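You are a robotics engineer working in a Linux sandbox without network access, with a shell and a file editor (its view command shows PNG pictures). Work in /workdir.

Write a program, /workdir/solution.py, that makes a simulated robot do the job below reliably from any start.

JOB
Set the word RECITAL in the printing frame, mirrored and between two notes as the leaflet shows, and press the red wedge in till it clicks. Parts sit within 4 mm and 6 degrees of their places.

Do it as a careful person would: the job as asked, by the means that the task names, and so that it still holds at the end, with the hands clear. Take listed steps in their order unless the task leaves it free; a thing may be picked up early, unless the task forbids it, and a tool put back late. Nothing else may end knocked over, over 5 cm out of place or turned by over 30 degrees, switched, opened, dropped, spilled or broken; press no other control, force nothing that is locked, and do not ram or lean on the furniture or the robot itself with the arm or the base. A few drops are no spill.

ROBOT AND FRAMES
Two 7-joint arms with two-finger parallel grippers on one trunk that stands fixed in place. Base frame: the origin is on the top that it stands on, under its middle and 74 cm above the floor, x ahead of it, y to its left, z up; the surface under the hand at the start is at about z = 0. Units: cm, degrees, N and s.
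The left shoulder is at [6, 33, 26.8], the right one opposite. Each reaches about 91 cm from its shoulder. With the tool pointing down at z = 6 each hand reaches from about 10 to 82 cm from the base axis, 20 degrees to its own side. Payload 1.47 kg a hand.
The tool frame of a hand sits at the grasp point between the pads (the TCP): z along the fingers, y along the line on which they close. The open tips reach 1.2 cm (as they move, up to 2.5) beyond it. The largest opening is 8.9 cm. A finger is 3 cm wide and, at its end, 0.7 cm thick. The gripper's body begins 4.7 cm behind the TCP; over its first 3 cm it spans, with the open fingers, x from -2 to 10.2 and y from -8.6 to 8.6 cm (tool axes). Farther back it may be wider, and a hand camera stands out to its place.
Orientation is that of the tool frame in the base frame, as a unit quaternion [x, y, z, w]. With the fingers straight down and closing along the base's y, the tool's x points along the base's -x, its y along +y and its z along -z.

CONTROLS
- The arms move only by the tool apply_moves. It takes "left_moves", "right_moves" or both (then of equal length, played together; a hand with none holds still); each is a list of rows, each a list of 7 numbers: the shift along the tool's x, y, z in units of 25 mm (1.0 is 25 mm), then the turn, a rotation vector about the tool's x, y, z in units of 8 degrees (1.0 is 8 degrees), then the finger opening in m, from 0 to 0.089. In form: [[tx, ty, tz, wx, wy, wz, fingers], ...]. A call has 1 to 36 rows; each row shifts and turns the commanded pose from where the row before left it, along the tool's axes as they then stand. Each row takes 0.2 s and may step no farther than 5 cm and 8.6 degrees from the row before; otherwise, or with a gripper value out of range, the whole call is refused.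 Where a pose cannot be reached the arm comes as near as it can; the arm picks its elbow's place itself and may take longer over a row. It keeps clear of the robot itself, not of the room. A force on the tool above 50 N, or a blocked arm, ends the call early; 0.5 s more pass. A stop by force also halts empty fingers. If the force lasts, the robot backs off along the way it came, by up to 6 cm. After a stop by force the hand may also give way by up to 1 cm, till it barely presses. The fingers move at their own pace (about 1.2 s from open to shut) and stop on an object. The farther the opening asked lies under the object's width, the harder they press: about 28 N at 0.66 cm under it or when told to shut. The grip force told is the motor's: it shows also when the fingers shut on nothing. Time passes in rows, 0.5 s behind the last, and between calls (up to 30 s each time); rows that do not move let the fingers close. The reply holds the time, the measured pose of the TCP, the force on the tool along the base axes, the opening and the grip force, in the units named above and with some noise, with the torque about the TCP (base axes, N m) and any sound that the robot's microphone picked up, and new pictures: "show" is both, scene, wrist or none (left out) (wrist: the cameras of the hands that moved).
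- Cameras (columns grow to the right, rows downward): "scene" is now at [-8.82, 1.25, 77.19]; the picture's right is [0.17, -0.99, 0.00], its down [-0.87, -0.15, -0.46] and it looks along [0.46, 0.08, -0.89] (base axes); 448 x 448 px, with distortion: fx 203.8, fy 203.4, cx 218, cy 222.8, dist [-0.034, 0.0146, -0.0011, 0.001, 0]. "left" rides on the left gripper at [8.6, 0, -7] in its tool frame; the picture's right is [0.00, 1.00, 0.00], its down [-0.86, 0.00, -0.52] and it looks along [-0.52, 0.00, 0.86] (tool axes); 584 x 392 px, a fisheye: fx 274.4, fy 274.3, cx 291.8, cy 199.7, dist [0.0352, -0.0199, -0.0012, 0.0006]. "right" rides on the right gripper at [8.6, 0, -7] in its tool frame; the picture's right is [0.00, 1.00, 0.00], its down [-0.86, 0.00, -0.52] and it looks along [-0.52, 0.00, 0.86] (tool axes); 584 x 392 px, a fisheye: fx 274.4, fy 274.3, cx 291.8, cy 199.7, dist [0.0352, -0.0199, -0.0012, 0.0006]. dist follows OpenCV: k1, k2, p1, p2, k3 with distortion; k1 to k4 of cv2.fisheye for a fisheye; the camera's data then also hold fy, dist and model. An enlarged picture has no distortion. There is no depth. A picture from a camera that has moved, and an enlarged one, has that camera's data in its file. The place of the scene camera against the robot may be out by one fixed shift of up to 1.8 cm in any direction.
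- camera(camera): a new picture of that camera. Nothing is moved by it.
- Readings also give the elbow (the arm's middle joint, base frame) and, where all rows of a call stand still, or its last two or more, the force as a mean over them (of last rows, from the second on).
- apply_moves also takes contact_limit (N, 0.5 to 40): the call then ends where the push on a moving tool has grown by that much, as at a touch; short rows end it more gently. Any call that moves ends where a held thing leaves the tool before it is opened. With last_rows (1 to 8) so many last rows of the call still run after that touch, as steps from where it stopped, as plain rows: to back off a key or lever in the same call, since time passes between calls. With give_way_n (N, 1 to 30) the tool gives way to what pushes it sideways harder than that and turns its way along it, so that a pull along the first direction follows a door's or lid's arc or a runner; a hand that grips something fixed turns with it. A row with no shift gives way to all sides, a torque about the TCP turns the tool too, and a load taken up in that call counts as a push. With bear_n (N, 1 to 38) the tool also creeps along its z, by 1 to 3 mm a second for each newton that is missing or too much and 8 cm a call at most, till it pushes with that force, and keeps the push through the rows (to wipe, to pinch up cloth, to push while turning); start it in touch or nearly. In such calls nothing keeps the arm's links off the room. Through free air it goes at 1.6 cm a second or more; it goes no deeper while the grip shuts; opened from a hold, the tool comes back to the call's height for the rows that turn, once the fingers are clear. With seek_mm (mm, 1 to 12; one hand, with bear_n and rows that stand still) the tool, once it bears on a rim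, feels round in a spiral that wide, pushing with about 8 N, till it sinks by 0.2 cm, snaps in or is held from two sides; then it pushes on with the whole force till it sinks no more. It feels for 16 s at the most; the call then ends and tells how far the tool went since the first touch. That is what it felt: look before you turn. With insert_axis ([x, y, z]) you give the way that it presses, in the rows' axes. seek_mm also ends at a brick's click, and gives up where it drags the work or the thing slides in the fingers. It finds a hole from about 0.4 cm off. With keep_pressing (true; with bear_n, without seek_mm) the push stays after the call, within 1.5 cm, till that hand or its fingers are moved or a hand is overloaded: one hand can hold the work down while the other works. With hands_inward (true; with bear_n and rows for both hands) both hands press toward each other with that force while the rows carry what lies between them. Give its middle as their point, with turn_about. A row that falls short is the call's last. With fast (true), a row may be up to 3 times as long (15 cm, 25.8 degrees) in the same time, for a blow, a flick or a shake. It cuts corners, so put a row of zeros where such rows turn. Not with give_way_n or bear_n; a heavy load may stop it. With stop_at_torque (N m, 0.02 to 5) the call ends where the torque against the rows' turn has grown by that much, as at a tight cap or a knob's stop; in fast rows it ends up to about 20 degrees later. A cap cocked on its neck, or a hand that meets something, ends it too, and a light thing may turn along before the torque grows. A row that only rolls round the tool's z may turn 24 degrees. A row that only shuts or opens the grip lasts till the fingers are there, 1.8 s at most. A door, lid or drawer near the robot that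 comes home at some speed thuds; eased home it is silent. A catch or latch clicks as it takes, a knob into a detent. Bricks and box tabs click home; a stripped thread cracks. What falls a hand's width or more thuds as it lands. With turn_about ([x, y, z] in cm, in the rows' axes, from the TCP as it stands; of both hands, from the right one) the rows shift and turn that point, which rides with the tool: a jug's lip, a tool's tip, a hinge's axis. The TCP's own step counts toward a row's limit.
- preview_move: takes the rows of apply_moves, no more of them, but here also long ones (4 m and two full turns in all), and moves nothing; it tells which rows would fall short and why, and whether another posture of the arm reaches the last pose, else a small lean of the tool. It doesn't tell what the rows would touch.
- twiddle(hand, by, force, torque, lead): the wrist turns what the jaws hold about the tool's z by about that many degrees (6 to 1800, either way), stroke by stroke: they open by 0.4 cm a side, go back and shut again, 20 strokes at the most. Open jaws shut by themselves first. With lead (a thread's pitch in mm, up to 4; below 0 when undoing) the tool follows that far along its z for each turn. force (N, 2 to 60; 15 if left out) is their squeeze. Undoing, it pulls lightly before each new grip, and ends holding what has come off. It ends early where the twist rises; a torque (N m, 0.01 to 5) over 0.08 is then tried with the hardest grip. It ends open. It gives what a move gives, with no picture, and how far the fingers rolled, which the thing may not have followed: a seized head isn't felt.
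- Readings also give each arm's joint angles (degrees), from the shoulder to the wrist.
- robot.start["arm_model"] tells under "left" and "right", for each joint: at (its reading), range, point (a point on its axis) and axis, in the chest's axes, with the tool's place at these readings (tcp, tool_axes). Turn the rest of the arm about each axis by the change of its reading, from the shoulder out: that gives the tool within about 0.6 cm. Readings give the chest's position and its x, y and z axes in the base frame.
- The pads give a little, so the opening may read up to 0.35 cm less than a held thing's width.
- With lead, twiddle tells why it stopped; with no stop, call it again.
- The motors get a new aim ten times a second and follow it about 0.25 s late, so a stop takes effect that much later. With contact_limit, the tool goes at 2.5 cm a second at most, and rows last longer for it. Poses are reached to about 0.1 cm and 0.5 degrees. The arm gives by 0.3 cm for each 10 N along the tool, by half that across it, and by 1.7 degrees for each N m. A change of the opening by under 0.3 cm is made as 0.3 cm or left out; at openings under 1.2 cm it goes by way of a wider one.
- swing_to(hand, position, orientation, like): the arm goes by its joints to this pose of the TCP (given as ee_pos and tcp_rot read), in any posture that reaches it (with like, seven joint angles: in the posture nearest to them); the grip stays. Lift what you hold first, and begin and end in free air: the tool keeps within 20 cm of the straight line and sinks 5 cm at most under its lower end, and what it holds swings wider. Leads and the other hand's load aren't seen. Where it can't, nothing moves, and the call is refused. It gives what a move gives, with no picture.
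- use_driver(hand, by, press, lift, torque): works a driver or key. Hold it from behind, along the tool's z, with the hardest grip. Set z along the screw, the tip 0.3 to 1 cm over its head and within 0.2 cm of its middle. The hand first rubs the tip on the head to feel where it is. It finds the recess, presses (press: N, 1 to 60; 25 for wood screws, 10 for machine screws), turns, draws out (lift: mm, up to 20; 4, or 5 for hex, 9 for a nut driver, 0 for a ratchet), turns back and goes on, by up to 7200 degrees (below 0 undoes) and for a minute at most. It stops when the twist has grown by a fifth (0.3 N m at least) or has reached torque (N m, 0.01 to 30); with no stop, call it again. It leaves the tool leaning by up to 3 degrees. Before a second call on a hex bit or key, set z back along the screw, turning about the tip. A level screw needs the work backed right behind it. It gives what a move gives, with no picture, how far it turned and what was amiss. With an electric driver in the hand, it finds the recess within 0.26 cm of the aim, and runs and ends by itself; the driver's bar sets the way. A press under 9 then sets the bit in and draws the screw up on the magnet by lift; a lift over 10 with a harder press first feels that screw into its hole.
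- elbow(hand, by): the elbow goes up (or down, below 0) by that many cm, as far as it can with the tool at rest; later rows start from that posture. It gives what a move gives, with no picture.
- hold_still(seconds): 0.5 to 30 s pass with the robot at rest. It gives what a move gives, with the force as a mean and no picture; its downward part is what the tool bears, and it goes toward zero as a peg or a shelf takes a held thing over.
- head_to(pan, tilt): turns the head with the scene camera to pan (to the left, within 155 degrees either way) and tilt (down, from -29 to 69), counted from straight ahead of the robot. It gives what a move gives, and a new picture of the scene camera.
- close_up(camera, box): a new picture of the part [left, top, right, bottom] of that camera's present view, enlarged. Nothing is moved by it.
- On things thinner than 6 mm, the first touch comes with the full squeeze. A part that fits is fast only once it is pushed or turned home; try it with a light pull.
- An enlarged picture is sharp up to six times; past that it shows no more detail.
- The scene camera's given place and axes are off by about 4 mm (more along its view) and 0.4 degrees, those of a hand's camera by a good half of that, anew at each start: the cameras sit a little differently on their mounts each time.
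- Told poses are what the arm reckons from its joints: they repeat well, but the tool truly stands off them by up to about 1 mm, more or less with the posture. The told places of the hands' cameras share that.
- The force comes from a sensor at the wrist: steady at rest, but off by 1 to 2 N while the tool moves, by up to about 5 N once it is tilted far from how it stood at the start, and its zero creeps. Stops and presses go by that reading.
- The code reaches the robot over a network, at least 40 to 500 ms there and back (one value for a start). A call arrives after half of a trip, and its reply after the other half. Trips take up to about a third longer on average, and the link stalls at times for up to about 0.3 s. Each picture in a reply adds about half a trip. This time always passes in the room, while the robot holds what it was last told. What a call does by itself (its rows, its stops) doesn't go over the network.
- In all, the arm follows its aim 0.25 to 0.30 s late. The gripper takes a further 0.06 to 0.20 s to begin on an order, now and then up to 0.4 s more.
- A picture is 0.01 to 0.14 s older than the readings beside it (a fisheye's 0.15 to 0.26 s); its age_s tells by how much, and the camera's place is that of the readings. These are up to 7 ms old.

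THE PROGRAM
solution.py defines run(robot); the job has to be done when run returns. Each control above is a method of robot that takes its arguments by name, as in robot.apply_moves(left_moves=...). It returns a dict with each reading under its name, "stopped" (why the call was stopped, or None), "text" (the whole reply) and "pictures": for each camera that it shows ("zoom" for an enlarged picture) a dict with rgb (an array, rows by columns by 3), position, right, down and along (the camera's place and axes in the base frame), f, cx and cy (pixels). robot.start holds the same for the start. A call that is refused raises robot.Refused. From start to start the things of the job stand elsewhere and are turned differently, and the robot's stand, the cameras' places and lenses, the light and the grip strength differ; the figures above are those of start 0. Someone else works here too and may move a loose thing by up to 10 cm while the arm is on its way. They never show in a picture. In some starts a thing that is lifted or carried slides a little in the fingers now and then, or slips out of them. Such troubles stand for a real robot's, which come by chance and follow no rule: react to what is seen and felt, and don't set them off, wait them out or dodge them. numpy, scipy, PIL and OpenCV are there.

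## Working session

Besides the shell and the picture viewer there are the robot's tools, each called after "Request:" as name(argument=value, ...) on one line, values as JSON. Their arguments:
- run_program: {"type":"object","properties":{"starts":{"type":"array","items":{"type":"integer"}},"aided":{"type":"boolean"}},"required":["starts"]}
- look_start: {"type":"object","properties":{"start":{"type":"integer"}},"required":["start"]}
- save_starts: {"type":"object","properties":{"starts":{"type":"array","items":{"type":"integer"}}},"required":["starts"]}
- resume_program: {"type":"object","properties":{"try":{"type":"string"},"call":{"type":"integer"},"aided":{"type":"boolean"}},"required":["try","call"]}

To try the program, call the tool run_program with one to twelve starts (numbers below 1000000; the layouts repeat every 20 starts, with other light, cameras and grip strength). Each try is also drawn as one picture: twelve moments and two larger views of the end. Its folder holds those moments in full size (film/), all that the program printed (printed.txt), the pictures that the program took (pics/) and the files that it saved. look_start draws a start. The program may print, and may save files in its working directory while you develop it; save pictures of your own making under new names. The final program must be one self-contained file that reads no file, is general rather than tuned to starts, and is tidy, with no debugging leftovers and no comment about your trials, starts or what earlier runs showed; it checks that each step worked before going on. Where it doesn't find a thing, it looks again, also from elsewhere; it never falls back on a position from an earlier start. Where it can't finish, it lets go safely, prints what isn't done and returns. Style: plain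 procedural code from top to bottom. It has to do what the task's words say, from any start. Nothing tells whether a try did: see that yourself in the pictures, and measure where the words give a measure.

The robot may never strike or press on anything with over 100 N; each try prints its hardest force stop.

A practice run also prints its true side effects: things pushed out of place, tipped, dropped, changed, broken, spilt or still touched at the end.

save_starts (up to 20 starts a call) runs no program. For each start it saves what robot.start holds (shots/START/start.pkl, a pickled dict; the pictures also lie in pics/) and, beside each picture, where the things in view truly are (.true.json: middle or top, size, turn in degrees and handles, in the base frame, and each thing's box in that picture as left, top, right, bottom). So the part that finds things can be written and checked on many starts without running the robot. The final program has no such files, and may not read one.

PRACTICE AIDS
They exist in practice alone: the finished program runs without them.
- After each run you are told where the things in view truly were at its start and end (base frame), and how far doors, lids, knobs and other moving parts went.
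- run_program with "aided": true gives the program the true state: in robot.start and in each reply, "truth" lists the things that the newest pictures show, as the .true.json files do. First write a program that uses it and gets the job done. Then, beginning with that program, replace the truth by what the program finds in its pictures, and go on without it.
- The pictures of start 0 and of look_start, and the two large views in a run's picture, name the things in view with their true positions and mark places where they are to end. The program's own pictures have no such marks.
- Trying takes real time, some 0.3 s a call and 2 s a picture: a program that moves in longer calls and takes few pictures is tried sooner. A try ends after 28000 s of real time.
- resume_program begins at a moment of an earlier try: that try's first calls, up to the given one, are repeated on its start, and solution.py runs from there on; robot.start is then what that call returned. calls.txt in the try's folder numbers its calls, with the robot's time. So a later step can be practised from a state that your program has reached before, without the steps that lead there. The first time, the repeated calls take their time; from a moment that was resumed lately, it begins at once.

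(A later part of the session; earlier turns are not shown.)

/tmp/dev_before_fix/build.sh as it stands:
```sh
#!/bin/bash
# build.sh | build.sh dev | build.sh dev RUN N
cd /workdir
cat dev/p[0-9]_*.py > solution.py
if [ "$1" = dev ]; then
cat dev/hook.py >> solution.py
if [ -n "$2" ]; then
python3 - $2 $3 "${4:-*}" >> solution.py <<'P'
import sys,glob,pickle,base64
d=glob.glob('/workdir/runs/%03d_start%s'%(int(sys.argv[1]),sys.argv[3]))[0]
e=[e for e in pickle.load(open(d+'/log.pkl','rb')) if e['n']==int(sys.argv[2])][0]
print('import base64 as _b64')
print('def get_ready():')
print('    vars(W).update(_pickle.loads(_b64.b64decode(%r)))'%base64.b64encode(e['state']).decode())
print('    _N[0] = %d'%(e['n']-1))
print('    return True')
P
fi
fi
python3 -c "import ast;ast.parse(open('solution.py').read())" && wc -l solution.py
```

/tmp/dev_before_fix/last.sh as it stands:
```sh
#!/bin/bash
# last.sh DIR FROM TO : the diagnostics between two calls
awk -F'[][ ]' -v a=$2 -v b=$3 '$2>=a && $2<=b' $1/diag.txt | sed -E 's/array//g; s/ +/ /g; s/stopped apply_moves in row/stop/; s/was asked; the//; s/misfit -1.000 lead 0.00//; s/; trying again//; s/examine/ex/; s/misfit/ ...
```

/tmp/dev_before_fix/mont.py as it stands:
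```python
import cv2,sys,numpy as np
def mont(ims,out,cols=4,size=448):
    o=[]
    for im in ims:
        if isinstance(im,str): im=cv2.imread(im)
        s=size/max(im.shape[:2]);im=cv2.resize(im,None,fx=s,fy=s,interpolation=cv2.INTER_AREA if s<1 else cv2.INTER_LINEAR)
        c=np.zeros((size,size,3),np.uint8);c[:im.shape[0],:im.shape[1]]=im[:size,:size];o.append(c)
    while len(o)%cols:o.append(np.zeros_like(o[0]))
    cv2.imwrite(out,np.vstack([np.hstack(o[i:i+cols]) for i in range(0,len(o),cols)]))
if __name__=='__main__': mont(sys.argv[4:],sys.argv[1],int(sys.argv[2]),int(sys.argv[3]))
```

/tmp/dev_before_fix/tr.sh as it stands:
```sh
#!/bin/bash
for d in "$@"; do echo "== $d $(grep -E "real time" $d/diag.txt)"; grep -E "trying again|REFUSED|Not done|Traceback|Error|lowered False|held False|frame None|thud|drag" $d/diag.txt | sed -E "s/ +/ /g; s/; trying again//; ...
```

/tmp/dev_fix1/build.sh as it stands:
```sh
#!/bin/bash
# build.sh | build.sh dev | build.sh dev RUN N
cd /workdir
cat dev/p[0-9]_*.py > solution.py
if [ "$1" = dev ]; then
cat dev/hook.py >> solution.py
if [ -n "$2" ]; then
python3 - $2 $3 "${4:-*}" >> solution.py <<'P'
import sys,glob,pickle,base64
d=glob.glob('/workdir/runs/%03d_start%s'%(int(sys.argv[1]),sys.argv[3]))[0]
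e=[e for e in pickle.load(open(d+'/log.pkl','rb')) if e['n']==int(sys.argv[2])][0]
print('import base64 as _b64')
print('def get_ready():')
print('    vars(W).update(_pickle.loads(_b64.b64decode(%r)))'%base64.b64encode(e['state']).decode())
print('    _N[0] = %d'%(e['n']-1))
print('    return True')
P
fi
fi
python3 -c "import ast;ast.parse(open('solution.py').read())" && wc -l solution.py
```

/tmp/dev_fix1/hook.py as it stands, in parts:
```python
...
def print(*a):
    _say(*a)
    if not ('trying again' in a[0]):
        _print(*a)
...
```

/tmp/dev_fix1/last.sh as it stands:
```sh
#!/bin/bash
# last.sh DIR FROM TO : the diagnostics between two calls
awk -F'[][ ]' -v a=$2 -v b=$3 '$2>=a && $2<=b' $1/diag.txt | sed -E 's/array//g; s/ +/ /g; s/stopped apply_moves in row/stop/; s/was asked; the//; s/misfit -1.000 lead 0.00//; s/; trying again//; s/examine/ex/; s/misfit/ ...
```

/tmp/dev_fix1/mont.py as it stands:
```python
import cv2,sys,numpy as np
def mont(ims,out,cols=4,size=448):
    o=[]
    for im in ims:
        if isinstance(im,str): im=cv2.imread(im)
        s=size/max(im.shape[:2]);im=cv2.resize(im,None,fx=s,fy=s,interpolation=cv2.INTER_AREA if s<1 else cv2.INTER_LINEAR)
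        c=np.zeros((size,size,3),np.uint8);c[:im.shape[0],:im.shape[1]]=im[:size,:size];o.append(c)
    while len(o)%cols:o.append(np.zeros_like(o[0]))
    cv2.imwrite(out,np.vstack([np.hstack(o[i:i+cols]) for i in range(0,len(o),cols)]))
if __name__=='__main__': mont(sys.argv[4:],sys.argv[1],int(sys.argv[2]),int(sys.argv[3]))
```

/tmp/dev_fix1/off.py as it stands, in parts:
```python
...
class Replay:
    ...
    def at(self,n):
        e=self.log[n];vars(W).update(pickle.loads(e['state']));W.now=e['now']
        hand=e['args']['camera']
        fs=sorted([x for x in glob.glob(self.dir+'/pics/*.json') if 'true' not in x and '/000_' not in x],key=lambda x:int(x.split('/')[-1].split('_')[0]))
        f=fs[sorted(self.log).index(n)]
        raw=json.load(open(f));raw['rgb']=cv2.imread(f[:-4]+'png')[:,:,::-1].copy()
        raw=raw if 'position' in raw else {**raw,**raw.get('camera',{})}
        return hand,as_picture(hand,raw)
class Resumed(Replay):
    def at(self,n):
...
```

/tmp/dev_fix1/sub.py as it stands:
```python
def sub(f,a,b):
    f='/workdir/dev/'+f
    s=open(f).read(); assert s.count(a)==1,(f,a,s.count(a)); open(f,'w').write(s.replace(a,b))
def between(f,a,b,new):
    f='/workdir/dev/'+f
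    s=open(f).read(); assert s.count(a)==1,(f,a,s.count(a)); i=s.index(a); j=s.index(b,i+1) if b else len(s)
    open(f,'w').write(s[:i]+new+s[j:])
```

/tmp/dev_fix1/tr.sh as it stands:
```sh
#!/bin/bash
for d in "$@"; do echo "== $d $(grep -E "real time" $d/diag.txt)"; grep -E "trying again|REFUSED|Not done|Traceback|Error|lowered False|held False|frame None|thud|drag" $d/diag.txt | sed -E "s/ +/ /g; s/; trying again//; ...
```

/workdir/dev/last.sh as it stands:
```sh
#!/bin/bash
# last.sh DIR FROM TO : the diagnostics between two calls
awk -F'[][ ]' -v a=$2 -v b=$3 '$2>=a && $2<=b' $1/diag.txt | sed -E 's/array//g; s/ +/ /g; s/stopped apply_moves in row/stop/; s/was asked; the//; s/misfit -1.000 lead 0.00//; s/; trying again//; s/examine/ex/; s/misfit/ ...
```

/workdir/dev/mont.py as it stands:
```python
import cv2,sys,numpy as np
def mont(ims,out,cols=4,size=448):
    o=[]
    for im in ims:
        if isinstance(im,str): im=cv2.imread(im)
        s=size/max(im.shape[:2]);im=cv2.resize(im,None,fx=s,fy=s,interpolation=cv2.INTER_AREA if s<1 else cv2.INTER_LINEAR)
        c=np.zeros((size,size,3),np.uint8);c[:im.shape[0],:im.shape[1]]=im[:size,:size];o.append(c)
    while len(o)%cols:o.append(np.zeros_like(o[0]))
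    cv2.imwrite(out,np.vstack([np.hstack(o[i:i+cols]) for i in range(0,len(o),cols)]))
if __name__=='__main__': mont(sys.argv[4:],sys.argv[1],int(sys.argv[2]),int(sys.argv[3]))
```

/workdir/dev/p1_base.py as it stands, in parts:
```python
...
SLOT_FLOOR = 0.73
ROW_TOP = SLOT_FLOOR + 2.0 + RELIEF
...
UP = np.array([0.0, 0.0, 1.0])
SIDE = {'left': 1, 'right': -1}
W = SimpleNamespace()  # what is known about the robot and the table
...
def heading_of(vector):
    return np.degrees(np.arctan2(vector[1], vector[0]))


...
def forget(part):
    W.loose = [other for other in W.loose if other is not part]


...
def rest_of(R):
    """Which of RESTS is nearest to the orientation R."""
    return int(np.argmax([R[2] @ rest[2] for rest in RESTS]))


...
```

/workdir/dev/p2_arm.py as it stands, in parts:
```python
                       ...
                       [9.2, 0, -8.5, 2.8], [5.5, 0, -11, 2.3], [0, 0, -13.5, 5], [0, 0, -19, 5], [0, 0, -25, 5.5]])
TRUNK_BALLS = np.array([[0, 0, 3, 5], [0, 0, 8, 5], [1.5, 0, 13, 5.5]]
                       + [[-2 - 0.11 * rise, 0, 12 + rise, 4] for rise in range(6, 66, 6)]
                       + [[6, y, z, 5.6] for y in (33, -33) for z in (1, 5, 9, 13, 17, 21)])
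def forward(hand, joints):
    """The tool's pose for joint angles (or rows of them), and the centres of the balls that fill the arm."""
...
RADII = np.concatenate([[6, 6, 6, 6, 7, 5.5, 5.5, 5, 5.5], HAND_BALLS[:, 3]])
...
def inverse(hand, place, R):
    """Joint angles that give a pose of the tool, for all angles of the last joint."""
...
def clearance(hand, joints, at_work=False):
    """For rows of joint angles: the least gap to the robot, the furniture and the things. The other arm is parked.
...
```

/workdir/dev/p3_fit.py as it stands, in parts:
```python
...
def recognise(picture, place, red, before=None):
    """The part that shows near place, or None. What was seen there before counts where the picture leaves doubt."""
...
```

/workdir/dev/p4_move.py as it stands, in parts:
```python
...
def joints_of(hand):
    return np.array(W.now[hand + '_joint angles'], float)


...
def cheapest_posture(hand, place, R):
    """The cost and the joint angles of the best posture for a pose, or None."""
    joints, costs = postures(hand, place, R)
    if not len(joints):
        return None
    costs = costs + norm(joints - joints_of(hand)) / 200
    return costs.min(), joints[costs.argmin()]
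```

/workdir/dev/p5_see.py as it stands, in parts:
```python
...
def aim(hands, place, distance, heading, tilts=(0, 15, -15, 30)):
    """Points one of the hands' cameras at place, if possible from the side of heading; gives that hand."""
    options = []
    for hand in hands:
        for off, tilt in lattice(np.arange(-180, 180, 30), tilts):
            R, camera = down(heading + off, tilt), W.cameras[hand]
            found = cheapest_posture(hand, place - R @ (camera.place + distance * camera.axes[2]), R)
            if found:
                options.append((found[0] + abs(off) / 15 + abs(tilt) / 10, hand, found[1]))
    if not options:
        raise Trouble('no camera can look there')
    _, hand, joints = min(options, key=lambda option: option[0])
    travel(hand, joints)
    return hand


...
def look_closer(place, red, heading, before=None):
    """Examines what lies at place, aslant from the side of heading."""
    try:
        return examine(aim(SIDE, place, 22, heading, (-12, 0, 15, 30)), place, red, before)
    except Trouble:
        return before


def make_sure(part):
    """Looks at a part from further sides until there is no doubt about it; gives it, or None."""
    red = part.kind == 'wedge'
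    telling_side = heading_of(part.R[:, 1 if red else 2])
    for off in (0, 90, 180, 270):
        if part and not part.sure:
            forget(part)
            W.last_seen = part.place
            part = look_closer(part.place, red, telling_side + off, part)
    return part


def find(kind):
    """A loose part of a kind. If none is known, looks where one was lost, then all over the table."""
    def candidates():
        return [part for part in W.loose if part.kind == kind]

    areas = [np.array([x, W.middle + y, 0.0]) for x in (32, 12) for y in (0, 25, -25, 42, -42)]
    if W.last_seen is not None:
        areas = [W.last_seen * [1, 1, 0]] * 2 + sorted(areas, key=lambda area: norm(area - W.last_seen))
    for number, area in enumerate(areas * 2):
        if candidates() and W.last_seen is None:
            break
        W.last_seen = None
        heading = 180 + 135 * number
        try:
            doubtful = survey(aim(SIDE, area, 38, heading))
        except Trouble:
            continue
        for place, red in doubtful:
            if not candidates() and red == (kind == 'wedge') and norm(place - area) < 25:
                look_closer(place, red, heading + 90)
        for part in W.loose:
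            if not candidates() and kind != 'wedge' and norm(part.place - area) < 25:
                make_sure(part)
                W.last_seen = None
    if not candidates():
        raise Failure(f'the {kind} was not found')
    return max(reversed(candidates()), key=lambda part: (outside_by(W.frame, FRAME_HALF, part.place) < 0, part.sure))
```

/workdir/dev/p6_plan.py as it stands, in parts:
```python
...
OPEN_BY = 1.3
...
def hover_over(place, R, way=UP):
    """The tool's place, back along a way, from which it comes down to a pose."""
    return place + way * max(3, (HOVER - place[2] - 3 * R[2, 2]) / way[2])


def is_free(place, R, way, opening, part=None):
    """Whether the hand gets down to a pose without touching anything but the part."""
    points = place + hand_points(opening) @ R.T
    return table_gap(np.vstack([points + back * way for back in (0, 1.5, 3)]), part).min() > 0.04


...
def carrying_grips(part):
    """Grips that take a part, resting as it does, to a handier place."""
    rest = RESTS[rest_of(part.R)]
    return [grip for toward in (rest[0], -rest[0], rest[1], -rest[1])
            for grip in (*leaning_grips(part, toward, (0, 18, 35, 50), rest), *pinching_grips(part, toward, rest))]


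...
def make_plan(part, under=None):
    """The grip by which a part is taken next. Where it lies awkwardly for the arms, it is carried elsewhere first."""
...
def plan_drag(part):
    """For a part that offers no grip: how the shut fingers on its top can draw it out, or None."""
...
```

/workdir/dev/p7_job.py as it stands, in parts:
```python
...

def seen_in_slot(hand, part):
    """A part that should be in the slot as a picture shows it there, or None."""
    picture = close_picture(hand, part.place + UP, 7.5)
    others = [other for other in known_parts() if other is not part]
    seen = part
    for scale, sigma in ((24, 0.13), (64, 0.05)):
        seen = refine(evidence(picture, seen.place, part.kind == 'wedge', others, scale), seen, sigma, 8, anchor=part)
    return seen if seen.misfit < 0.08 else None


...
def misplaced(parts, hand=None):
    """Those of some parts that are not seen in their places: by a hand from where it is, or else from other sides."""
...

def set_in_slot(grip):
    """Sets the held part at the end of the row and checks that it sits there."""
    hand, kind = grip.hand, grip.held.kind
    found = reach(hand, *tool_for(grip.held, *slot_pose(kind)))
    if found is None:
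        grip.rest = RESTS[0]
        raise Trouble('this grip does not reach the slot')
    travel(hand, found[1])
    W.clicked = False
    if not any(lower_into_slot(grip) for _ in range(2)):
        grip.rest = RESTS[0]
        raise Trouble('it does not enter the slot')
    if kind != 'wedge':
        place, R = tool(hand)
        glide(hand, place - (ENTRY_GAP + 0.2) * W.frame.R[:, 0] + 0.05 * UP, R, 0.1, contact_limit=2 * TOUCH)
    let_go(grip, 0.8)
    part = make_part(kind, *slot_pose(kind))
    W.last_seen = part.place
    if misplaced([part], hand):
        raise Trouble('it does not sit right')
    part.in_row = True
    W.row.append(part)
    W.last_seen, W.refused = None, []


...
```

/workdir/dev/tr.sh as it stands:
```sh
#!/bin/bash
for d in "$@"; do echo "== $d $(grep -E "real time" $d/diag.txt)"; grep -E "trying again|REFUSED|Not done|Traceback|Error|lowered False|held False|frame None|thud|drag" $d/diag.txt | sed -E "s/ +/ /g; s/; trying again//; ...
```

Request:
run_program(starts=[41,42,44,45,47,49], aided=true)

```text
start 41: the program ran to its end; ended at 864 s after 462 calls; force stops 0; side effects: none; picture: runs/021_start41/film.png
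truly, at the start (base frame, cm): printing frame middle [16.5, -8.5, 0.8], turned -82.0 degrees; music note block middle [26.5, 25.0, 1.8], turned -15.0 degrees; letter l block middle [22.0, -33.4, 1.8], turned 176.0 degrees; letter a block middle [35.1, 23.6, 1.6], turned 113.0 degrees; letter t block middle [3.0, 21.2, 1.2], turned -172.0 degrees; letter i block middle [30.7, 5.1, 1.2], turned 83.0 degrees; letter c block middle [30.7, -32.5, 1.8], turned 109.0 degrees; letter e block middle [29.2, -44.0, 1.8], turned -173.0 degrees; letter r block middle [19.5, 23.4, 1.8], turned -74.0 degrees; music note block middle [30.7, -26.9, 1.8], turned -109.0 degrees; red locking wedge middle [15.8, -25.4, 1.4], turned 79.0 degrees; type setting leaflet middle [52.6, -21.8, 13.3], turned -87.0 degrees; blue paint bottle middle [58.0, 18.1, 7.8], turned -68.0 degrees; orange jotter middle [51.5, -66.5, 1.8], turned -95.0 degrees; black jotter middle [51.5, -66.5, 0.6], turned -87.0 degrees; second type board middle [23.9, -34.9, 0.3], turned -94.0 degrees
truly, at the end (base frame, cm): printing frame middle [16.5, -8.5, 0.8], turned -82.0 degrees; music note block middle [26.5, 25.0, 1.8], turned -15.0 degrees; letter l block middle [16.0, -0.9, 1.9], turned -82.0 degrees; letter a block middle [16.3, -3.2, 1.9], turned -82.0 degrees; letter t block middle [16.7, -6.0, 1.9], turned -82.0 degrees; letter i block middle [7.4, -5.4, 0.6], turned 113.0 degrees; letter c block middle [30.7, -32.5, 1.8], turned 109.0 degrees; letter e block middle [29.2, -44.0, 1.8], turned -173.0 degrees; letter r block middle [19.5, 23.4, 1.8], turned -74.0 degrees; music note block middle [15.7, 1.0, 1.9], turned -82.0 degrees; red locking wedge middle [15.8, -25.4, 1.4], turned 92.0 degrees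; type setting leaflet middle [52.6, -21.8, 13.3], turned -87.0 degrees
Not done: setting the I did not succeed. Still to set: ['I', 'C', 'E', 'R', 'note', 'wedge']. The wedge has clicked: False.

start 42: the program ran to its end; ended at 2274 s after 1181 calls; force stops 0; side effects: none; picture: runs/021_start42/film.png
truly, at the start (base frame, cm): printing frame middle [30.8, -2.7, 0.8], turned 179.0 degrees; music note block middle [39.0, 12.2, 1.8], turned -67.0 degrees; letter l block middle [22.5, -34.1, 1.8], turned 38.0 degrees; letter a block middle [40.3, 24.8, 1.8], turned 109.0 degrees; letter t block middle [16.2, 20.5, 1.2], turned 173.0 degrees; letter i block middle [34.5, 22.3, 1.8], turned -17.0 degrees; letter c block middle [42.3, -33.8, 1.8], turned 86.0 degrees; letter e block middle [39.8, -38.1, 1.8], turned -68.0 degrees; letter r block middle [27.1, 27.2, 1.8], turned 103.0 degrees; music note block middle [36.8, -21.8, 1.8], turned 95.0 degrees; red locking wedge middle [31.9, -22.5, 1.4], turned 55.0 degrees; second type board middle [33.5, -30.5, 0.3], turned -90.0 degrees; letter f block middle [33.5, 16.5, 1.8], turned -90.0 degrees; type setting leaflet middle [60.2, -8.2, 13.3], turned -102.0 degrees; first type board middle [33.5, 20.5, 0.3], turned -90.0 degrees; blue paint bottle middle [68.0, 23.1, 7.8], turned -68.0 degrees
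truly, at the end (base frame, cm): printing frame middle [30.8, -2.7, 0.8], turned 179.0 degrees; music note block middle [40.3, -3.4, 1.9], turned 179.0 degrees; letter l block middle [38.4, -3.3, 1.9], turned 179.0 degrees; letter a block middle [36.0, -3.3, 1.9], turned 179.0 degrees; letter t block middle [33.3, -3.3, 1.9], turned 179.0 degrees; letter i block middle [31.4, -3.3, 1.9], turned -1.0 degrees; letter c block middle [29.7, -3.2, 1.9], turned 179.0 degrees; letter e block middle [27.4, -3.2, 1.9], turned 179.0 degrees; letter r block middle [25.1, -3.2, 1.9], turned 179.0 degrees; music note block middle [23.0, -3.1, 1.9], turned 179.0 degrees; red locking wedge middle [21.2, -3.1, 2.4], turned 179.0 degrees
truly, parts that move: closet door slides from 0 (shut) to 880 (open) mm: 880 at the start, 880 to 880 on the way, 880 at the end
Done: the row is set and the wedge has clicked.

start 44: the program ran to its end; ended at 1325 s after 854 calls; force stops 0; side effects: none; picture: runs/021_start44/film.png
truly, at the start (base frame, cm): printing frame middle [28.8, -8.3, 0.8], turned -144.0 degrees; music note block middle [30.9, 15.2, 1.8], turned -111.0 degrees; letter l block middle [44.6, -43.7, 1.8], turned 147.0 degrees; letter a block middle [37.9, 7.6, 1.8], turned 87.0 degrees; letter t block middle [20.6, 22.3, 1.5], turned 47.0 degrees; letter i block middle [33.6, 22.9, 1.8], turned 32.0 degrees; letter c block middle [38.9, -29.8, 1.8], turned -125.0 degrees; letter e block middle [41.0, -38.8, 1.8], turned 107.0 degrees; letter r block middle [23.1, 9.3, 1.8], turned -95.0 degrees; music note block middle [27.4, -26.6, 1.2], turned -142.0 degrees; red locking wedge middle [25.1, -32.9, 1.4], turned -116.0 degrees; second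 type board middle [33.8, -37.5, 0.3], turned -86.0 degrees; type setting leaflet middle [61.1, -17.4, 13.3], turned -82.0 degrees; letter f block middle [33.2, 10.6, 1.8], turned -92.0 degrees; first type board middle [33.3, 14.6, 0.3], turned -92.0 degrees; blue paint bottle middle [68.0, 18.1, 7.8], turned -68.0 degrees
truly, at the end (base frame, cm): printing frame middle [28.8, -8.3, 0.8], turned -144.0 degrees; music note block middle [36.8, -3.1, 1.9], turned -144.0 degrees; letter l block middle [35.3, -4.2, 1.9], turned -144.0 degrees; letter a block middle [33.4, -5.7, 1.9], turned -144.0 degrees; letter t block middle [31.2, -7.2, 1.9], turned -144.0 degrees; letter i block middle [29.6, -8.3, 1.9], turned -144.0 degrees; letter c block middle [28.2, -9.4, 1.9], turned -144.0 degrees; letter e block middle [26.4, -10.7, 1.9], turned -144.0 degrees; letter r block middle [24.5, -12.0, 1.9], turned -144.0 degrees; music note block middle [22.9, -13.3, 1.9], turned -144.0 degrees; red locking wedge middle [21.4, -14.4, 2.4], turned 36.0 degrees
Done: the row is set and the wedge has clicked.

start 45: the program ran to its end; ended at 1620 s after 1007 calls; force stops 0; side effects: none; picture: runs/021_start45/film.png
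truly, at the start (base frame, cm): printing frame middle [21.0, -4.3, 0.8], turned 56.0 degrees; music note block middle [21.0, 29.9, 1.8], turned -160.0 degrees; letter l block middle [23.6, -40.5, 1.7], turned -162.0 degrees; letter a block middle [29.9, 29.6, 1.8], turned 121.0 degrees; letter t block middle [3.1, 21.7, 1.2], turned -37.0 degrees; letter i block middle [18.3, 12.0, 1.8], turned 7.0 degrees; letter c block middle [25.2, -24.4, 1.8], turned 56.0 degrees; letter e block middle [18.3, -39.6, 1.8], turned -129.0 degrees; letter r block middle [29.0, 18.1, 1.8], turned 178.0 degrees; music note block middle [29.3, -34.8, 1.8], turned -151.0 degrees; red locking wedge middle [22.3, -34.2, 1.4], turned -49.0 degrees; closet door middle [-7.3, -76.6, 31.7], slid to 88.0 (shut 0.0, open 88.0); type setting leaflet middle [54.6, -12.0, 13.3], turned -90.0 degrees; blue paint bottle middle [58.0, 23.1, 7.8], turned -68.0 degrees; yellow paint bottle middle [56.8, 31.3, 7.8], turned -82.0 degrees; letter f block middle [23.5, 16.5, 1.8], turned -90.0 degrees
truly, at the end (base frame, cm): printing frame middle [21.0, -4.3, 0.8], turned 56.0 degrees; music note block middle [24.9, 2.4, 1.9], turned 56.0 degrees; letter l block middle [16.3, -10.4, 1.9], turned 56.0 degrees; letter a block middle [17.6, -8.4, 1.9], turned 56.0 degrees; letter t block middle [19.1, -6.1, 1.9], turned 56.0 degrees; letter i block middle [20.2, -4.6, 1.9], turned 56.0 degrees; letter c block middle [21.2, -3.1, 1.9], turned 56.0 degrees; letter e block middle [22.4, -1.3, 1.9], turned 56.0 degrees; letter r block middle [23.7, 0.6, 1.9], turned 56.0 degrees; music note block middle [15.2, -11.9, 1.9], turned 56.0 degrees; red locking wedge middle [25.9, 3.9, 2.4], turned -123.0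 degrees
truly, parts that move: closet door slides from 0 (shut) to 880 (open) mm: 880 at the start, 880 to 880 on the way, 880 at the end
Done: the row is set and the wedge has clicked.

start 47: the program ran to its end; ended at 1510 s after 986 calls; force stops 0; side effects: none; picture: runs/021_start47/film.png
truly, at the start (base frame, cm): printing frame middle [25.6, -8.8, 0.8], turned -2.0 degrees; music note block middle [37.9, 14.3, 1.8], turned 110.0 degrees; letter l block middle [24.0, -27.0, 1.8], turned -163.0 degrees; letter a block middle [45.5, 19.7, 1.8], turned -73.0 degrees; letter t block middle [15.6, 21.6, 1.2], turned -18.0 degrees; letter i block middle [23.3, 13.0, 1.2], turned 16.0 degrees; letter c block middle [39.7, -29.8, 1.8], turned -32.0 degrees; letter e block middle [44.0, -40.1, 1.5], turned -121.0 degrees; letter r block middle [37.1, 30.6, 1.8], turned 154.0 degrees; music note block middle [39.7, -18.9, 0.9], turned -88.0 degrees; red locking wedge middle [30.6, -35.8, 1.4], turned -64.0 degrees; second type board middle [35.4, -30.6, 0.3], turned -82.0 degrees; type setting leaflet middle [62.3, -12.8, 13.3], turned -94.0 degrees; letter f block middle [36.9, 19.8, 1.8], turned -109.0 degrees; first type board middle [38.2, 23.6, 0.3], turned -109.0 degrees; blue paint bottle middle [68.0, 23.1, 7.8], turned -68.0 degrees
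truly, at the end (base frame, cm): printing frame middle [25.6, -8.8, 0.8], turned -2.0 degrees; music note block middle [16.2, -8.0, 1.9], turned -2.0 degrees; letter l block middle [18.0, -8.0, 1.9], turned -2.0 degrees; letter a block middle [20.4, -8.1, 1.9], turned -2.0 degrees; letter t block middle [23.1, -8.3, 1.9], turned -2.0 degrees; letter i block middle [25.0, -8.3, 1.9], turned 178.0 degrees; letter c block middle [26.8, -8.3, 1.9], turned -2.0 degrees; letter e block middle [29.0, -8.3, 1.9], turned -2.0 degrees; letter r block middle [31.3, -8.4, 1.9], turned -2.0 degrees; music note block middle [33.4, -8.5, 1.9], turned -2.0 degrees; red locking wedge middle [35.2, -8.6, 2.4], turned 178.0 degrees
Done: the row is set and the wedge has clicked.

start 49: the program ran to its end; ended at 1311 s after 869 calls; force stops 0; side effects: none; picture: runs/021_start49/film.png
truly, at the start (base frame, cm): printing frame middle [32.4, -5.1, 0.8], turned -159.0 degrees; music note block middle [40.2, 26.2, 1.8], turned 27.0 degrees; letter l block middle [37.3, -35.5, 1.8], turned 37.0 degrees; letter a block middle [45.7, 18.0, 1.6], turned -68.0 degrees; letter t block middle [17.9, 33.3, 1.2], turned 109.0 degrees; letter i block middle [38.9, 19.8, 1.8], turned 91.0 degrees; letter c block middle [44.8, -34.4, 1.8], turned 96.0 degrees; letter e block middle [30.0, -30.9, 1.8], turned -161.0 degrees; letter r block middle [24.0, 13.7, 1.8], turned 178.0 degrees; music note block middle [26.5, -19.0, 1.2], turned -114.0 degrees; red locking wedge middle [29.6, -26.2, 1.4], turned -37.0 degrees; second type board middle [33.3, -31.7, 0.3], turned -75.0 degrees; type setting leaflet middle [60.9, -8.2, 13.3], turned -91.0 degrees; letter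 f block middle [33.8, 15.6, 1.8], turned -94.0 degrees; blue paint bottle middle [68.0, 23.1, 7.8], turned -68.0 degrees; first type board middle [34.0, 19.6, 0.3], turned -94.0 degrees
truly, at the end (base frame, cm): printing frame middle [32.4, -5.1, 0.8], turned -159.0 degrees; music note block middle [41.4, -2.1, 1.9], turned -159.0 degrees; letter l block middle [39.7, -2.9, 1.9], turned -159.0 degrees; letter a block middle [37.4, -3.7, 1.9], turned -159.0 degrees; letter t block middle [34.9, -4.7, 1.9], turned -159.0 degrees; letter i block middle [33.2, -5.3, 1.9], turned 21.0 degrees; letter c block middle [31.5, -6.0, 1.9], turned -159.0 degrees; letter e block middle [29.5, -6.8, 1.9], turned -159.0 degrees; letter r block middle [27.3, -7.6, 1.9], turned -159.0 degrees; music note block middle [25.4, -8.4, 1.9], turned -159.0 degrees; red locking wedge middle [23.7, -9.0, 2.4], turned -158.0 degrees
Done: the row is set and the wedge has clicked.
```

```bash
cd /workdir; dev/tr.sh runs/021_start41 runs/021_start42; dev/last.sh runs/021_start41 0 9999 190 | tail -45
```

```text
== runs/021_start41 [462 864] real time 632
      1 [130 252] A: FORCED DROP
      1 [231 451] T: FORCED DROP
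      1 [326 648] I: FORCED DROP
     19 [333 659] I: it is not where it was seen
      1 [459 855] Not done: I did not succeed. Still to set: ['I', 'C', 'E', 'R', 'note', 'wedge']. The wedge has clicked: False.
== runs/021_start42 [1181 2274] real time 1545
      1 [113 223] A: FORCED DROP
      1 [210 416] T: FORCED DROP
      1 [294 583] I: FORCED DROP
      1 [376 748] C: FORCED DROP
      1 [423 842] E: FORCED DROP
      1 [495 980] R: FORCED DROP
      3 [523 1034] REFUSED  [ 55.88 -4.07 35.2 116.63 2.55 66.72 -45. ]
      4 [572 1126] R: it is not where it was seen
      3 [805 1568] REFUSED  [ 30.01 -6.76 59.65 116.57 6.33 66.98 -48. ]
      1 [914 1780] note: FORCED DROP
      1 [971 1896] note: it has slipped out
      1 [1078 2104] wedge: FORCED DROP
      1 [1121 2185] wedge: DROP
[361 702] setting the I: it is not where it was seen
[365 707] ex l [ 7.2 -5.64 1.8 ] d26 -> I [ 7.44 -5.42 0.6 ] yaw 115.2 rest 1 lean 0.0 mf 0.001 lead 0.02 TRUE [7.4, -5.4, 0.6] yaw 113.0 tilt 90
[368 713] ex l [ 7.51 -5.55 0.6 ] d12 -> None
[368 713] setting the I: it is not where it was seen
[372 719] ex l [ 7.2 -5.64 1.8 ] d26 -> I [ 7.4 -5.46 0.6 ] yaw 115.3 rest 1 lean 0.0 mf 0.001 lead 0.02 TRUE [7.4, -5.4, 0.6] yaw 113.0 tilt 90
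[375 724] ex l [ 7.47 -5.59 0.6 ] d12 -> None
[375 724] setting the I: it is not where it was seen
[379 730] ex l [ 7.2 -5.64 1.8 ] d26 -> I [ 7.42 -5.45 0.6 ] yaw 115.2 rest 2 lean 0.0 mf 0.001 lead 0.01 TRUE [7.4, -5.4, 0.6] yaw 113.0 tilt 90
[382 735] ex l [ 7.49 -5.59 0.6 ] d12 -> None
[382 735] setting the I: it is not where it was seen
[386 740] ex l [ 7.2 -5.64 1.8 ] d26 -> I [ 7.46 -5.49 0.6 ] yaw 115.3 rest 1 lean 0.0 mf 0.001 lead 0.02 TRUE [7.4, -5.4, 0.6] yaw 113.0 tilt 90
[389 746] ex l [ 7.52 -5.62 0.6 ] d12 -> None
[389 746] setting the I: it is not where it was seen
[393 751] ex l [ 7.4 -5.64 1.8 ] d26 -> I [ 7.46 -5.45 0.6 ] yaw 115.2 rest 1 lean 0.0 mf 0.001 lead 0.02 TRUE [7.4, -5.4, 0.6] yaw 113.0 tilt 90
[396 757] ex l [ 7.52 -5.59 0.6 ] d12 -> None
[396 757] setting the I: it is not where it was seen
[400 762] ex l [ 7.2 -5.64 1.8 ] d26 -> I [ 7.43 -5.47 0.6 ] yaw 115.3 rest 2 lean 0.0 mf 0.001 lead 0.02 TRUE [7.4, -5.4, 0.6] yaw 113.0 tilt 90
[403 768] ex l [ 7.49 -5.61 0.6 ] d12 -> None
[403 768] setting the I: it is not where it was seen
[407 773] ex l [ 7.2 -5.64 1.8 ] d26 -> I [ 7.45 -5.5 0.6 ] yaw 115.1 rest 1 lean 0.0 mf 0.001 lead 0.02 TRUE [7.4, -5.4, 0.6] yaw 113.0 tilt 90
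[410 779] ex l [ 7.51 -5.64 0.6 ] d12 -> None
[410 779] setting the I: it is not where it was seen
[414 784] ex l [ 7.4 -5.64 1.8 ] d26 -> I [ 7.45 -5.47 0.6 ] yaw 115.3 rest 1 lean 0.0 mf 0.001 lead 0.02 TRUE [7.4, -5.4, 0.6] yaw 113.0 tilt 90
[417 790] ex l [ 7.51 -5.61 0.6 ] d12 -> None
[417 790] setting the I: it is not where it was seen
[421 795] ex l [ 7.2 -5.64 1.8 ] d26 -> I [ 7.42 -5.48 0.6 ] yaw 115.2 rest 1 lean 0.0 mf 0.001 lead 0.02 TRUE [7.4, -5.4, 0.6] yaw 113.0 tilt 90
[424 800] ex l [ 7.48 -5.61 0.6 ] d12 -> None
[424 800] setting the I: it is not where it was seen
[428 806] ex l [ 7.2 -5.64 1.8 ] d26 -> I [ 7.46 -5.47 0.6 ] yaw 115.2 rest 1 lean 0.0 mf 0.001 lead 0.02 TRUE [7.4, -5.4, 0.6] yaw 113.0 tilt 90
[431 812] ex l [ 7.52 -5.61 0.6 ] d12 -> None
[431 812] setting the I: it is not where it was seen
[435 817] ex l [ 7.2 -5.64 1.8 ] d26 -> I [ 7.43 -5.42 0.6 ] yaw 115.3 rest 1 lean 0.0 mf 0.001 lead 0.02 TRUE [7.4, -5.4, 0.6] yaw 113.0 tilt 90
[438 822] ex l [ 7.49 -5.56 0.6 ] d12 -> None
[438 822] setting the I: it is not where it was seen
[442 828] ex l [ 7.4 -5.64 1.8 ] d26 -> I [ 7.45 -5.47 0.6 ] yaw 115.3 rest 1 lean 0.0 mf 0.001 lead 0.02 TRUE [7.4, -5.4, 0.6] yaw 113.0 tilt 90
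[445 833] ex l [ 7.52 -5.6 0.6 ] d12 -> None
[445 833] setting the I: it is not where it was seen
[449 838] ex l [ 7.2 -5.64 1.8 ] d26 -> I [ 7.44 -5.45 0.6 ] yaw 115.2 rest 1 lean 0.0 mf 0.001 lead 0.02 TRUE [7.4, -5.4, 0.6] yaw 113.0 tilt 90
[452 844] ex l [ 7.5 -5.59 0.6 ] d12 -> None
[452 844] setting the I: it is not where it was seen
[456 849] ex l [ 7.2 -5.64 1.8 ] d26 -> I [ 7.41 -5.48 0.6 ] yaw 115.2 rest 1 lean 0.0 mf 0.001 lead 0.02 TRUE [7.4, -5.4, 0.6] yaw 113.0 tilt 90
[459 855] ex l [ 7.48 -5.62 0.6 ] d12 -> None
[459 855] setting the I: it is not where it was seen
[459 855] Not done: setting the I did not succeed. Still to set: ['I', 'C', 'E', 'R', 'note', 'wedge']. The wedge has clicked: False.
[462 864] real time 632
```

```bash
cd /workdir; cat > /tmp/a.py <<'P'
exec(open('/workdir/dev/off.py').read())
r=Replay(21,'41')
ims=[]
for n in (364,365,368):
    hand,pic=r.at(n);print(n,pic.place,pic.axes[2],joints_of(hand))
    ims.append(cv2.resize(pic.rgb[:,:,::-1],(int(392*pic.rgb.shape[1]/pic.rgb.shape[0]),392)))
cv2.imwrite('v/a.png',np.hstack(ims))
P
python3 /tmp/a.py; dev/last.sh runs/021_start42 495 920 150 | grep -v REFUSED | awk '{print}' | cut -c1-135 | head -90
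```

```text
364 [ 6.63 -5.55 37.98] [ 0.02  0.   -1.  ] [  43.4  -10.9   22.   121.9   31.    83.5 -123.5]
365 [ 6.63 -5.55 37.98] [ 0.02  0.   -1.  ] [  43.4  -10.9   22.   121.9   31.    83.5 -123.5]
368 [ 4.85  0.03 21.71] [ 0.12 -0.26 -0.96] [  52.5    3.6   32.7  129.7    3.8   61.3 -161.6]
[495 980] setting the R: FORCED DROP
[502 993] ex r [ 36.64 -21.88 1.75] d12 -> note [ 36.81 -21.67 1.75] yaw 95.3 rest 0 lean 0.0 mf 0.001 lead 0.84 TRUE [36.8, -21.8, 1.8
[506 1003] ex r [ 31.79 -22.78 1.4 ] d12 -> wedge [ 32. -22.53 1.4 ] yaw -128.8 rest 2 lean 0.0 mf 0.000 lead 0.11 TRUE [31.9, -22.5, 1
[566 1114] ex r [31.2 3.2 1.8] d68 -> R [32.44 3.69 1.15] yaw -148.7 rest 0 lean 0.0 mf 0.040 lead 0.19 TRUE [28.9, -2.8, 4.2] yaw -153
[572 1126] ex l [32.44 3.69 1. ] d12 -> None
[572 1126] setting the R: it is not where it was seen
[635 1246] ex r [31.2 3.4 1.8] d68 -> R [32.45 3.89 1.15] yaw -147.0 rest 0 lean 0.0 mf 0.046 lead 0.21 TRUE [28.9, -2.8, 4.2] yaw -153
[642 1260] ex l [32.45 3.89 1. ] d12 -> None
[642 1260] setting the R: it is not where it was seen
[688 1348] ex r [ 58.6 -55.8 1.8] d74 -> None
[706 1380] ex r [31.4 3.4 1.8] d68 -> R [32.55 3.77 1.15] yaw -147.8 rest 0 lean 0.0 mf 0.040 lead 0.07 TRUE [28.9, -2.8, 4.2] yaw -153
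[713 1393] ex l [32.55 3.77 1. ] d12 -> None
[713 1393] setting the R: it is not where it was seen
[759 1481] ex r [ 57.4 -54.8 1.8] d72 -> None
[777 1512] ex r [31.4 3.4 1.8] d68 -> R [32.64 3.88 1.15] yaw -147.7 rest 0 lean 0.0 mf 0.043 lead 0.04 TRUE [28.9, -2.8, 4.2] yaw -153
[783 1523] ex r [32.64 3.88 1. ] d12 -> note [31.37 -0.58 2.45] yaw 87.2 rest 1 lean 0.0 mf 0.017 lead 0.02 TRUE [40.3, -3.4, 1.9] yaw 
[786 1530] ex r [31.36 -0.73 2.45] d12 -> None
[786 1530] setting the R: it is not where it was seen
[835 1619] ex l [31.2 -8. 1.8] d52 -> R [28.98 -2.79 4.18] yaw -152.6 rest 0 lean 0.0 mf 0.006 lead 0.62 TRUE [28.9, -2.8, 4.2] yaw -15
[835 1619] plan None R ('right', 'rest0', 'cost 5.4 tilt -18', ([ 39., 7., 10., 128., 6., 62., 18.]))
[842 1635] ex r [28.98 -2.79 4.03] d7 -> R [28.73 -2.82 4.18] yaw -153.2 rest 0 lean 0.0 mf 0.012 lead 1.02 TRUE [28.9, -2.8, 4.2] yaw 
[842 1635] plan right R ('right', 'rest0', 'cost 4.9 tilt -18', ([ 45., 6., 4., 128., 7., 62., 18.]))
[853 1654] stop 9 (right hand):  [26.42, -13.91, 3.17] [-0.5, 0.1, 1.9]
[855 1661] plan None R ('left', 'set', 'cost 10.6 tilt 0', ([ 54., 18., 15., 115., -6., 48., -48.]))
[862 1674] ex l [ 26. -14.6 1. ] d10 -> R [ 26.11 -14.41 1.15] yaw -120.4 rest 0 lean 0.0 mf 0.003 lead 1.66 TRUE [26.1, -14.4, 1.2] ya
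[862 1674] plan left R ('left', 'set', 'cost 9.0 tilt 0', ([ 51., 18., 17., 115., -7., 48., -48.]))
[870 1691] frame (([30.81, -2.78]), '179.20') TRUE [30.8, -2.7, 0.8] yaw 179.0 tilt 0
[871 1691] held True [-0.45 0. 2.28] [-0. -1.12 0. ] planned [-0.5 -0. 2.46] width 3.40 R [25.04 -3.06 9.1 ] yaw 179.3 rest 0 lean 1.0 
[875 1698] stop 10 (left hand):  [23.71, -3.2, 4.15] [0.1, 0.5, 0.8]
[875 1701] lowered True [0.88 0.02 0.14] z 4.15 [0.1, 0.5, 0.8]
[879 1708] in slot (([-0.03, -0.01, 0.06]), ([-0.92, -0.46, 0.51])) R [25.12 -3.19 1.94] yaw 179.7 rest 0 lean 1.0 mf 0.004 lead 0.00 T
[879 1708] plan None note ('right', 'rest0', 'cost 7.5 tilt 0', ([ 21., -17., -0., 155., -0., 42., 15.]))
[885 1721] ex r [ 36.81 -21.67 1.6 ] d10 -> note [ 36.7 -21.83 1.75] yaw 95.2 rest 0 lean 0.0 mf 0.003 lead 0.93 TRUE [36.8, -21.8, 1.8
[885 1721] plan right note ('right', 'rest0', 'cost 6.8 tilt 0', ([ 21., -17., -1., 155., -0., 42., 15.]))
[896 1742] stop 9 (right hand):  [36.11, -14.58, 3.34] [0.1, 0.1, 1.0]
[898 1749] plan None note ('left', 'set', 'cost 9.0 tilt 0', ([ 43., 24., 16., 106., -8., 51., -27.]))
[905 1760] ex l [ 36. -14.6 1. ] d10 -> note [ 36.08 -14.65 1.15] yaw 90.0 rest 0 lean 0.0 mf 0.001 lead 0.93 TRUE [36.2, -14.7, 1.2] y
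[905 1760] plan left note ('left', 'set', 'cost 8.0 tilt 0', ([ 43., 25., 16., 105., -9., 51., -27.]))
[914 1780] setting the note: FORCED DROP
[918 1786] ex l [20.4 9.2 1.8] d27 -> note [20.2 9.47 1.7 ] yaw 59.5 rest 4 lean 0.0 mf 0.012 lead 0.05 TRUE [20.1, 9.3, 1.7] yaw 57.0 
```

View /workdir/v/a.png

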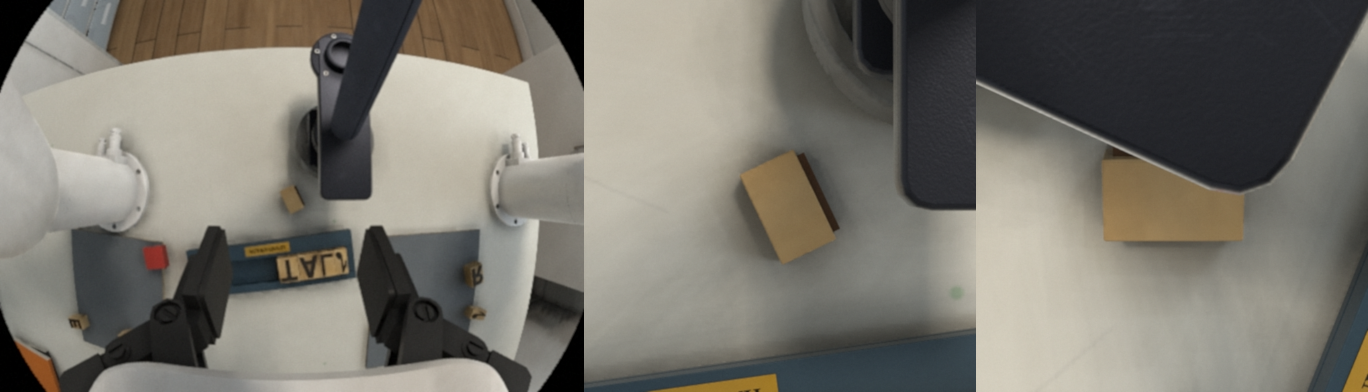

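```bash
cd /workdir; cat > /tmp/e.py <<'P'
import sys; sys.path.insert(0,'/workdir/dev')
from sub import *
sub('p5_see.py','''            found = cheapest_posture(hand, place - R @ (camera.place + distance * camera.axes[2]), R)
            if found:
                options.append((found[0] + abs(off) / 15 + abs(tilt) / 10, hand, found[1]))
''','''            eye = place - distance * R @ camera.axes[2]
            found = cheapest_posture(hand, eye - R @ camera.place, R)
            if found:
                hidden = (cdist(np.linspace(place, eye, 20), TRUNK_BALLS[:, :3]) < TRUNK_BALLS[:, 3] + 1).any()
                options.append((found[0] + abs(off) / 15 + abs(tilt) / 10 + 20 * hidden, hand, found[1]))
''')
s=open('/workdir/dev/p7_job.py').read()
i=s.index('def seen_in_slot');j=s.index('def set_in_slot')
moved=s[i:j]
open('/workdir/dev/p7_job.py','w').write(s[:i]+s[j:])
between('p5_see.py','def make_sure(','def find(kind)','''def make_sure(part):
    """Looks at a part from further sides until there is no doubt about it; gives it, or None if it is gone."""
    red, misses = part.kind == 'wedge', 0
    telling_side = heading_of(part.R[:, 1 if red else 2])
    for off in (0, 90, 180, 270):
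        if not part.sure and misses < 2:
            forget(part)
            W.last_seen = part.place
            seen = look_closer(part.place, red, telling_side + off, part)
            part, misses = seen or part, misses + (seen is None)
    return part if misses < 2 else None


'''+moved)
sub('p5_see.py','''    """A loose part of a kind. If none is known, looks where one was lost, then all over the table."""''',
'''    """A loose part of a kind. If none is known, looks where one was lost, on top of the row, and all over the table."""''')
sub('p5_see.py','''    for number, area in enumerate(areas * 2):
        if candidates() and''','''    for number, area in enumerate(areas * 2):
        for covered in misplaced(W.row) if number == 2 and not candidates() else []:
            if not candidates():
                look_closer(covered.place + (ROW_TOP - SLOT_FLOOR) * UP, kind == 'wedge', heading_of(W.frame.R[:, 1]))
        if candidates() and''')
P
python3 /tmp/e.py; cat > /tmp/a.py <<'P'
exec(open('/workdir/dev/off.py').read())
r=Replay(21,'41')
hand,pic=r.at(365)
part=recognise(pic,np.array([7.2,-5.64,1.8]),False)
for pl in ([7.4,-5.4],[7.6,-1.3],[7.0,0],[5,5],[3,-8]):
    part.place[:2]=pl
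    p=make_plan(part);print(pl,p and (p.hand,p.cost,rest_of(p.rest),p.R[2]))
    if not p:
        d=plan_drag(part);print('  drag',d and (d.hand,d.shift))
P
python3 /tmp/a.py; dev/build.sh dev 21 332 41; dev/last.sh runs/021_start41 324 336; dev/last.sh runs/021_start42 494 503 | cut -c1-80; python3 -c "
import pickle
print([e['n'] for e in pickle.load(open('runs/021_start41/log.pkl','rb')) if 320<e['n']<340],[e['n'] for e in pickle.load(open('runs/021_start42/log.pkl','rb')) if 490<e['n']<510])"
```

```text
[7.4, -5.4] ('left', np.float64(9.144731057645787), 1, array([-0.31,  0.  , -0.95]))
[7.6, -1.3] None
  drag None
[7.0, 0] None
  drag None
[5, 5] None
  drag None
[3, -8] None
  drag None
1736 solution.py
[326 648] setting the I: FORCED DROP
[330 653] ex l [ 7.2 -5.64 1.8 ] d26 -> I [ 7.42 -5.41 0.6 ] yaw 115.2 rest 2 lean 0.0 mf 0.001 lead 0.02 TRUE [7.4, -5.4, 0.6] yaw 113.0 tilt 90
[333 659] ex l [ 7.49 -5.55 0.6 ] d12 -> None
[333 659] setting the I: it is not where it was seen
[495 980] setting the R: FORCED DROP
[502 993] ex r [ 36.64 -21.88 1.75] d12 -> note [ 36.81 -21.67 1.75] yaw 95.3 re
[329, 330, 333, 336, 337] [498, 502, 506]Traceback (most recent call last):
  File "<stdin>", line 3, in <module>
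IndexError: list index out of range
```

```bash
cd /workdir; cat > /tmp/a.py <<'P'
exec(open('/workdir/dev/off.py').read())
r=Replay(21,'41')
hand,pic=r.at(365)
part=recognise(pic,np.array([7.2,-5.64,1.8]),False)
for pl in ([7.6,-1.3],[5,5],[3,-8]):
    part.place[:2]=pl;print(pl)
    rows=[]
    for g in carrying_grips(part):
        if not is_free(g.place,g.R,g.way,g.width+OPEN_BY,part): continue
        for h in SIDE:
            q=inverse(h,g.place,g.R);q2=inverse(h,hover_over(g.place,g.R,g.way),g.R)
            if len(q) and len(q2):
                c=clearance(h,q,True);c2=clearance(h,q2)
                b=forward(h,q[c.argmax()])[2];d=cdist(b,TRUNK_BALLS[:,:3])-TRUNK_BALLS[:,3]-RADII[:,None];d[:4]=9
                b2=forward(h,q2[c2.argmax()])[2];d2=cdist(b2,TRUNK_BALLS[:,:3])-TRUNK_BALLS[:,3]-RADII[:,None];d2[:4]=9
                rows.append((min(c.max(),c2.max()),h,c.max(),c2.max(),g.R[:,2],np.unravel_index(d.argmin(),d.shape),np.unravel_index(d2.argmin(),d2.shape)))
    for x in sorted(rows,key=lambda x:-x[0])[:4]: print('  ',x[1],'%.1f %.1f'%x[2:4],x[4],[int(v) for v in x[5]+x[6]])
P
python3 /tmp/a.py
```

```text
[7.6, -1.3]
   right 0.4 -0.0 [-0.69 -0.33 -0.64] [18, 2, 9, 1]
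   right 0.4 -0.0 [-0.69 -0.33 -0.64] [9, 0, 9, 1]
   left 0.4 -0.0 [-0.69 -0.33 -0.64] [9, 0, 9, 1]
   left 0.4 -0.0 [-0.69 -0.33 -0.64] [18, 2, 9, 1]
[5, 5]
   right 0.4 -0.3 [-0.52 -0.24 -0.82] [10, 0, 9, 1]
   right 0.4 -0.3 [-0.52 -0.24 -0.82] [9, 0, 9, 1]
   left 0.4 -0.3 [-0.52 -0.24 -0.82] [10, 0, 9, 1]
   left 0.4 -0.3 [-0.52 -0.24 -0.82] [9, 0, 9, 1]
[3, -8]
   left -0.2 0.7 [-0.13  0.28 -0.95] [17, 2, 9, 1]
   left -0.2 0.7 [-0.13  0.28 -0.95] [17, 2, 9, 1]
   right -0.4 -0.3 [ 0.69  0.33 -0.64] [12, 0, 12, 2]
   right -0.5 -0.3 [ 0.69  0.33 -0.64] [12, 0, 12, 2]
```

```bash
cd /workdir; python3 - <<'P'
import sys; sys.path.insert(0,'/workdir/dev')
from sub import *
sub('p2_arm.py','[[0, 0, 3, 5], [0, 0, 8, 5], [1.5, 0, 13, 5.5]]','[[0, 0, 0, 5], [0, 0, 4, 4.5], [0, 0, 8, 4.5], [1.5, 0, 13, 5.2]]')
P
cat > /tmp/a.py <<'P'
exec(open('/workdir/dev/off.py').read())
r=Replay(21,'41')
hand,pic=r.at(365)
part=recognise(pic,np.array([7.2,-5.64,1.8]),False)
for pl in ([7.4,-5.4],[7.6,-1.3],[7.0,0],[5,5],[3,-8]):
    part.place[:2]=pl
    p=make_plan(part);print(pl,p and (p.hand,p.cost,rest_of(p.rest),p.R[2]))
P
python3 /tmp/a.py; dev/build.sh dev 21 329 41; tail -3 solution.py | cut -c1-80
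```

```text
[7.4, -5.4] ('left', np.float64(8.844731057645786), 1, array([-0.31,  0.  , -0.95]))
[7.6, -1.3] None
[7.0, 0] None
[5, 5] None
[3, -8] None
1741 solution.py
    vars(W).update(_pickle.loads(_b64.b64decode('gASVNxEAAAAAAAB9lCiMB29wZW5pbme
    _N[0] = 328
    return True
```

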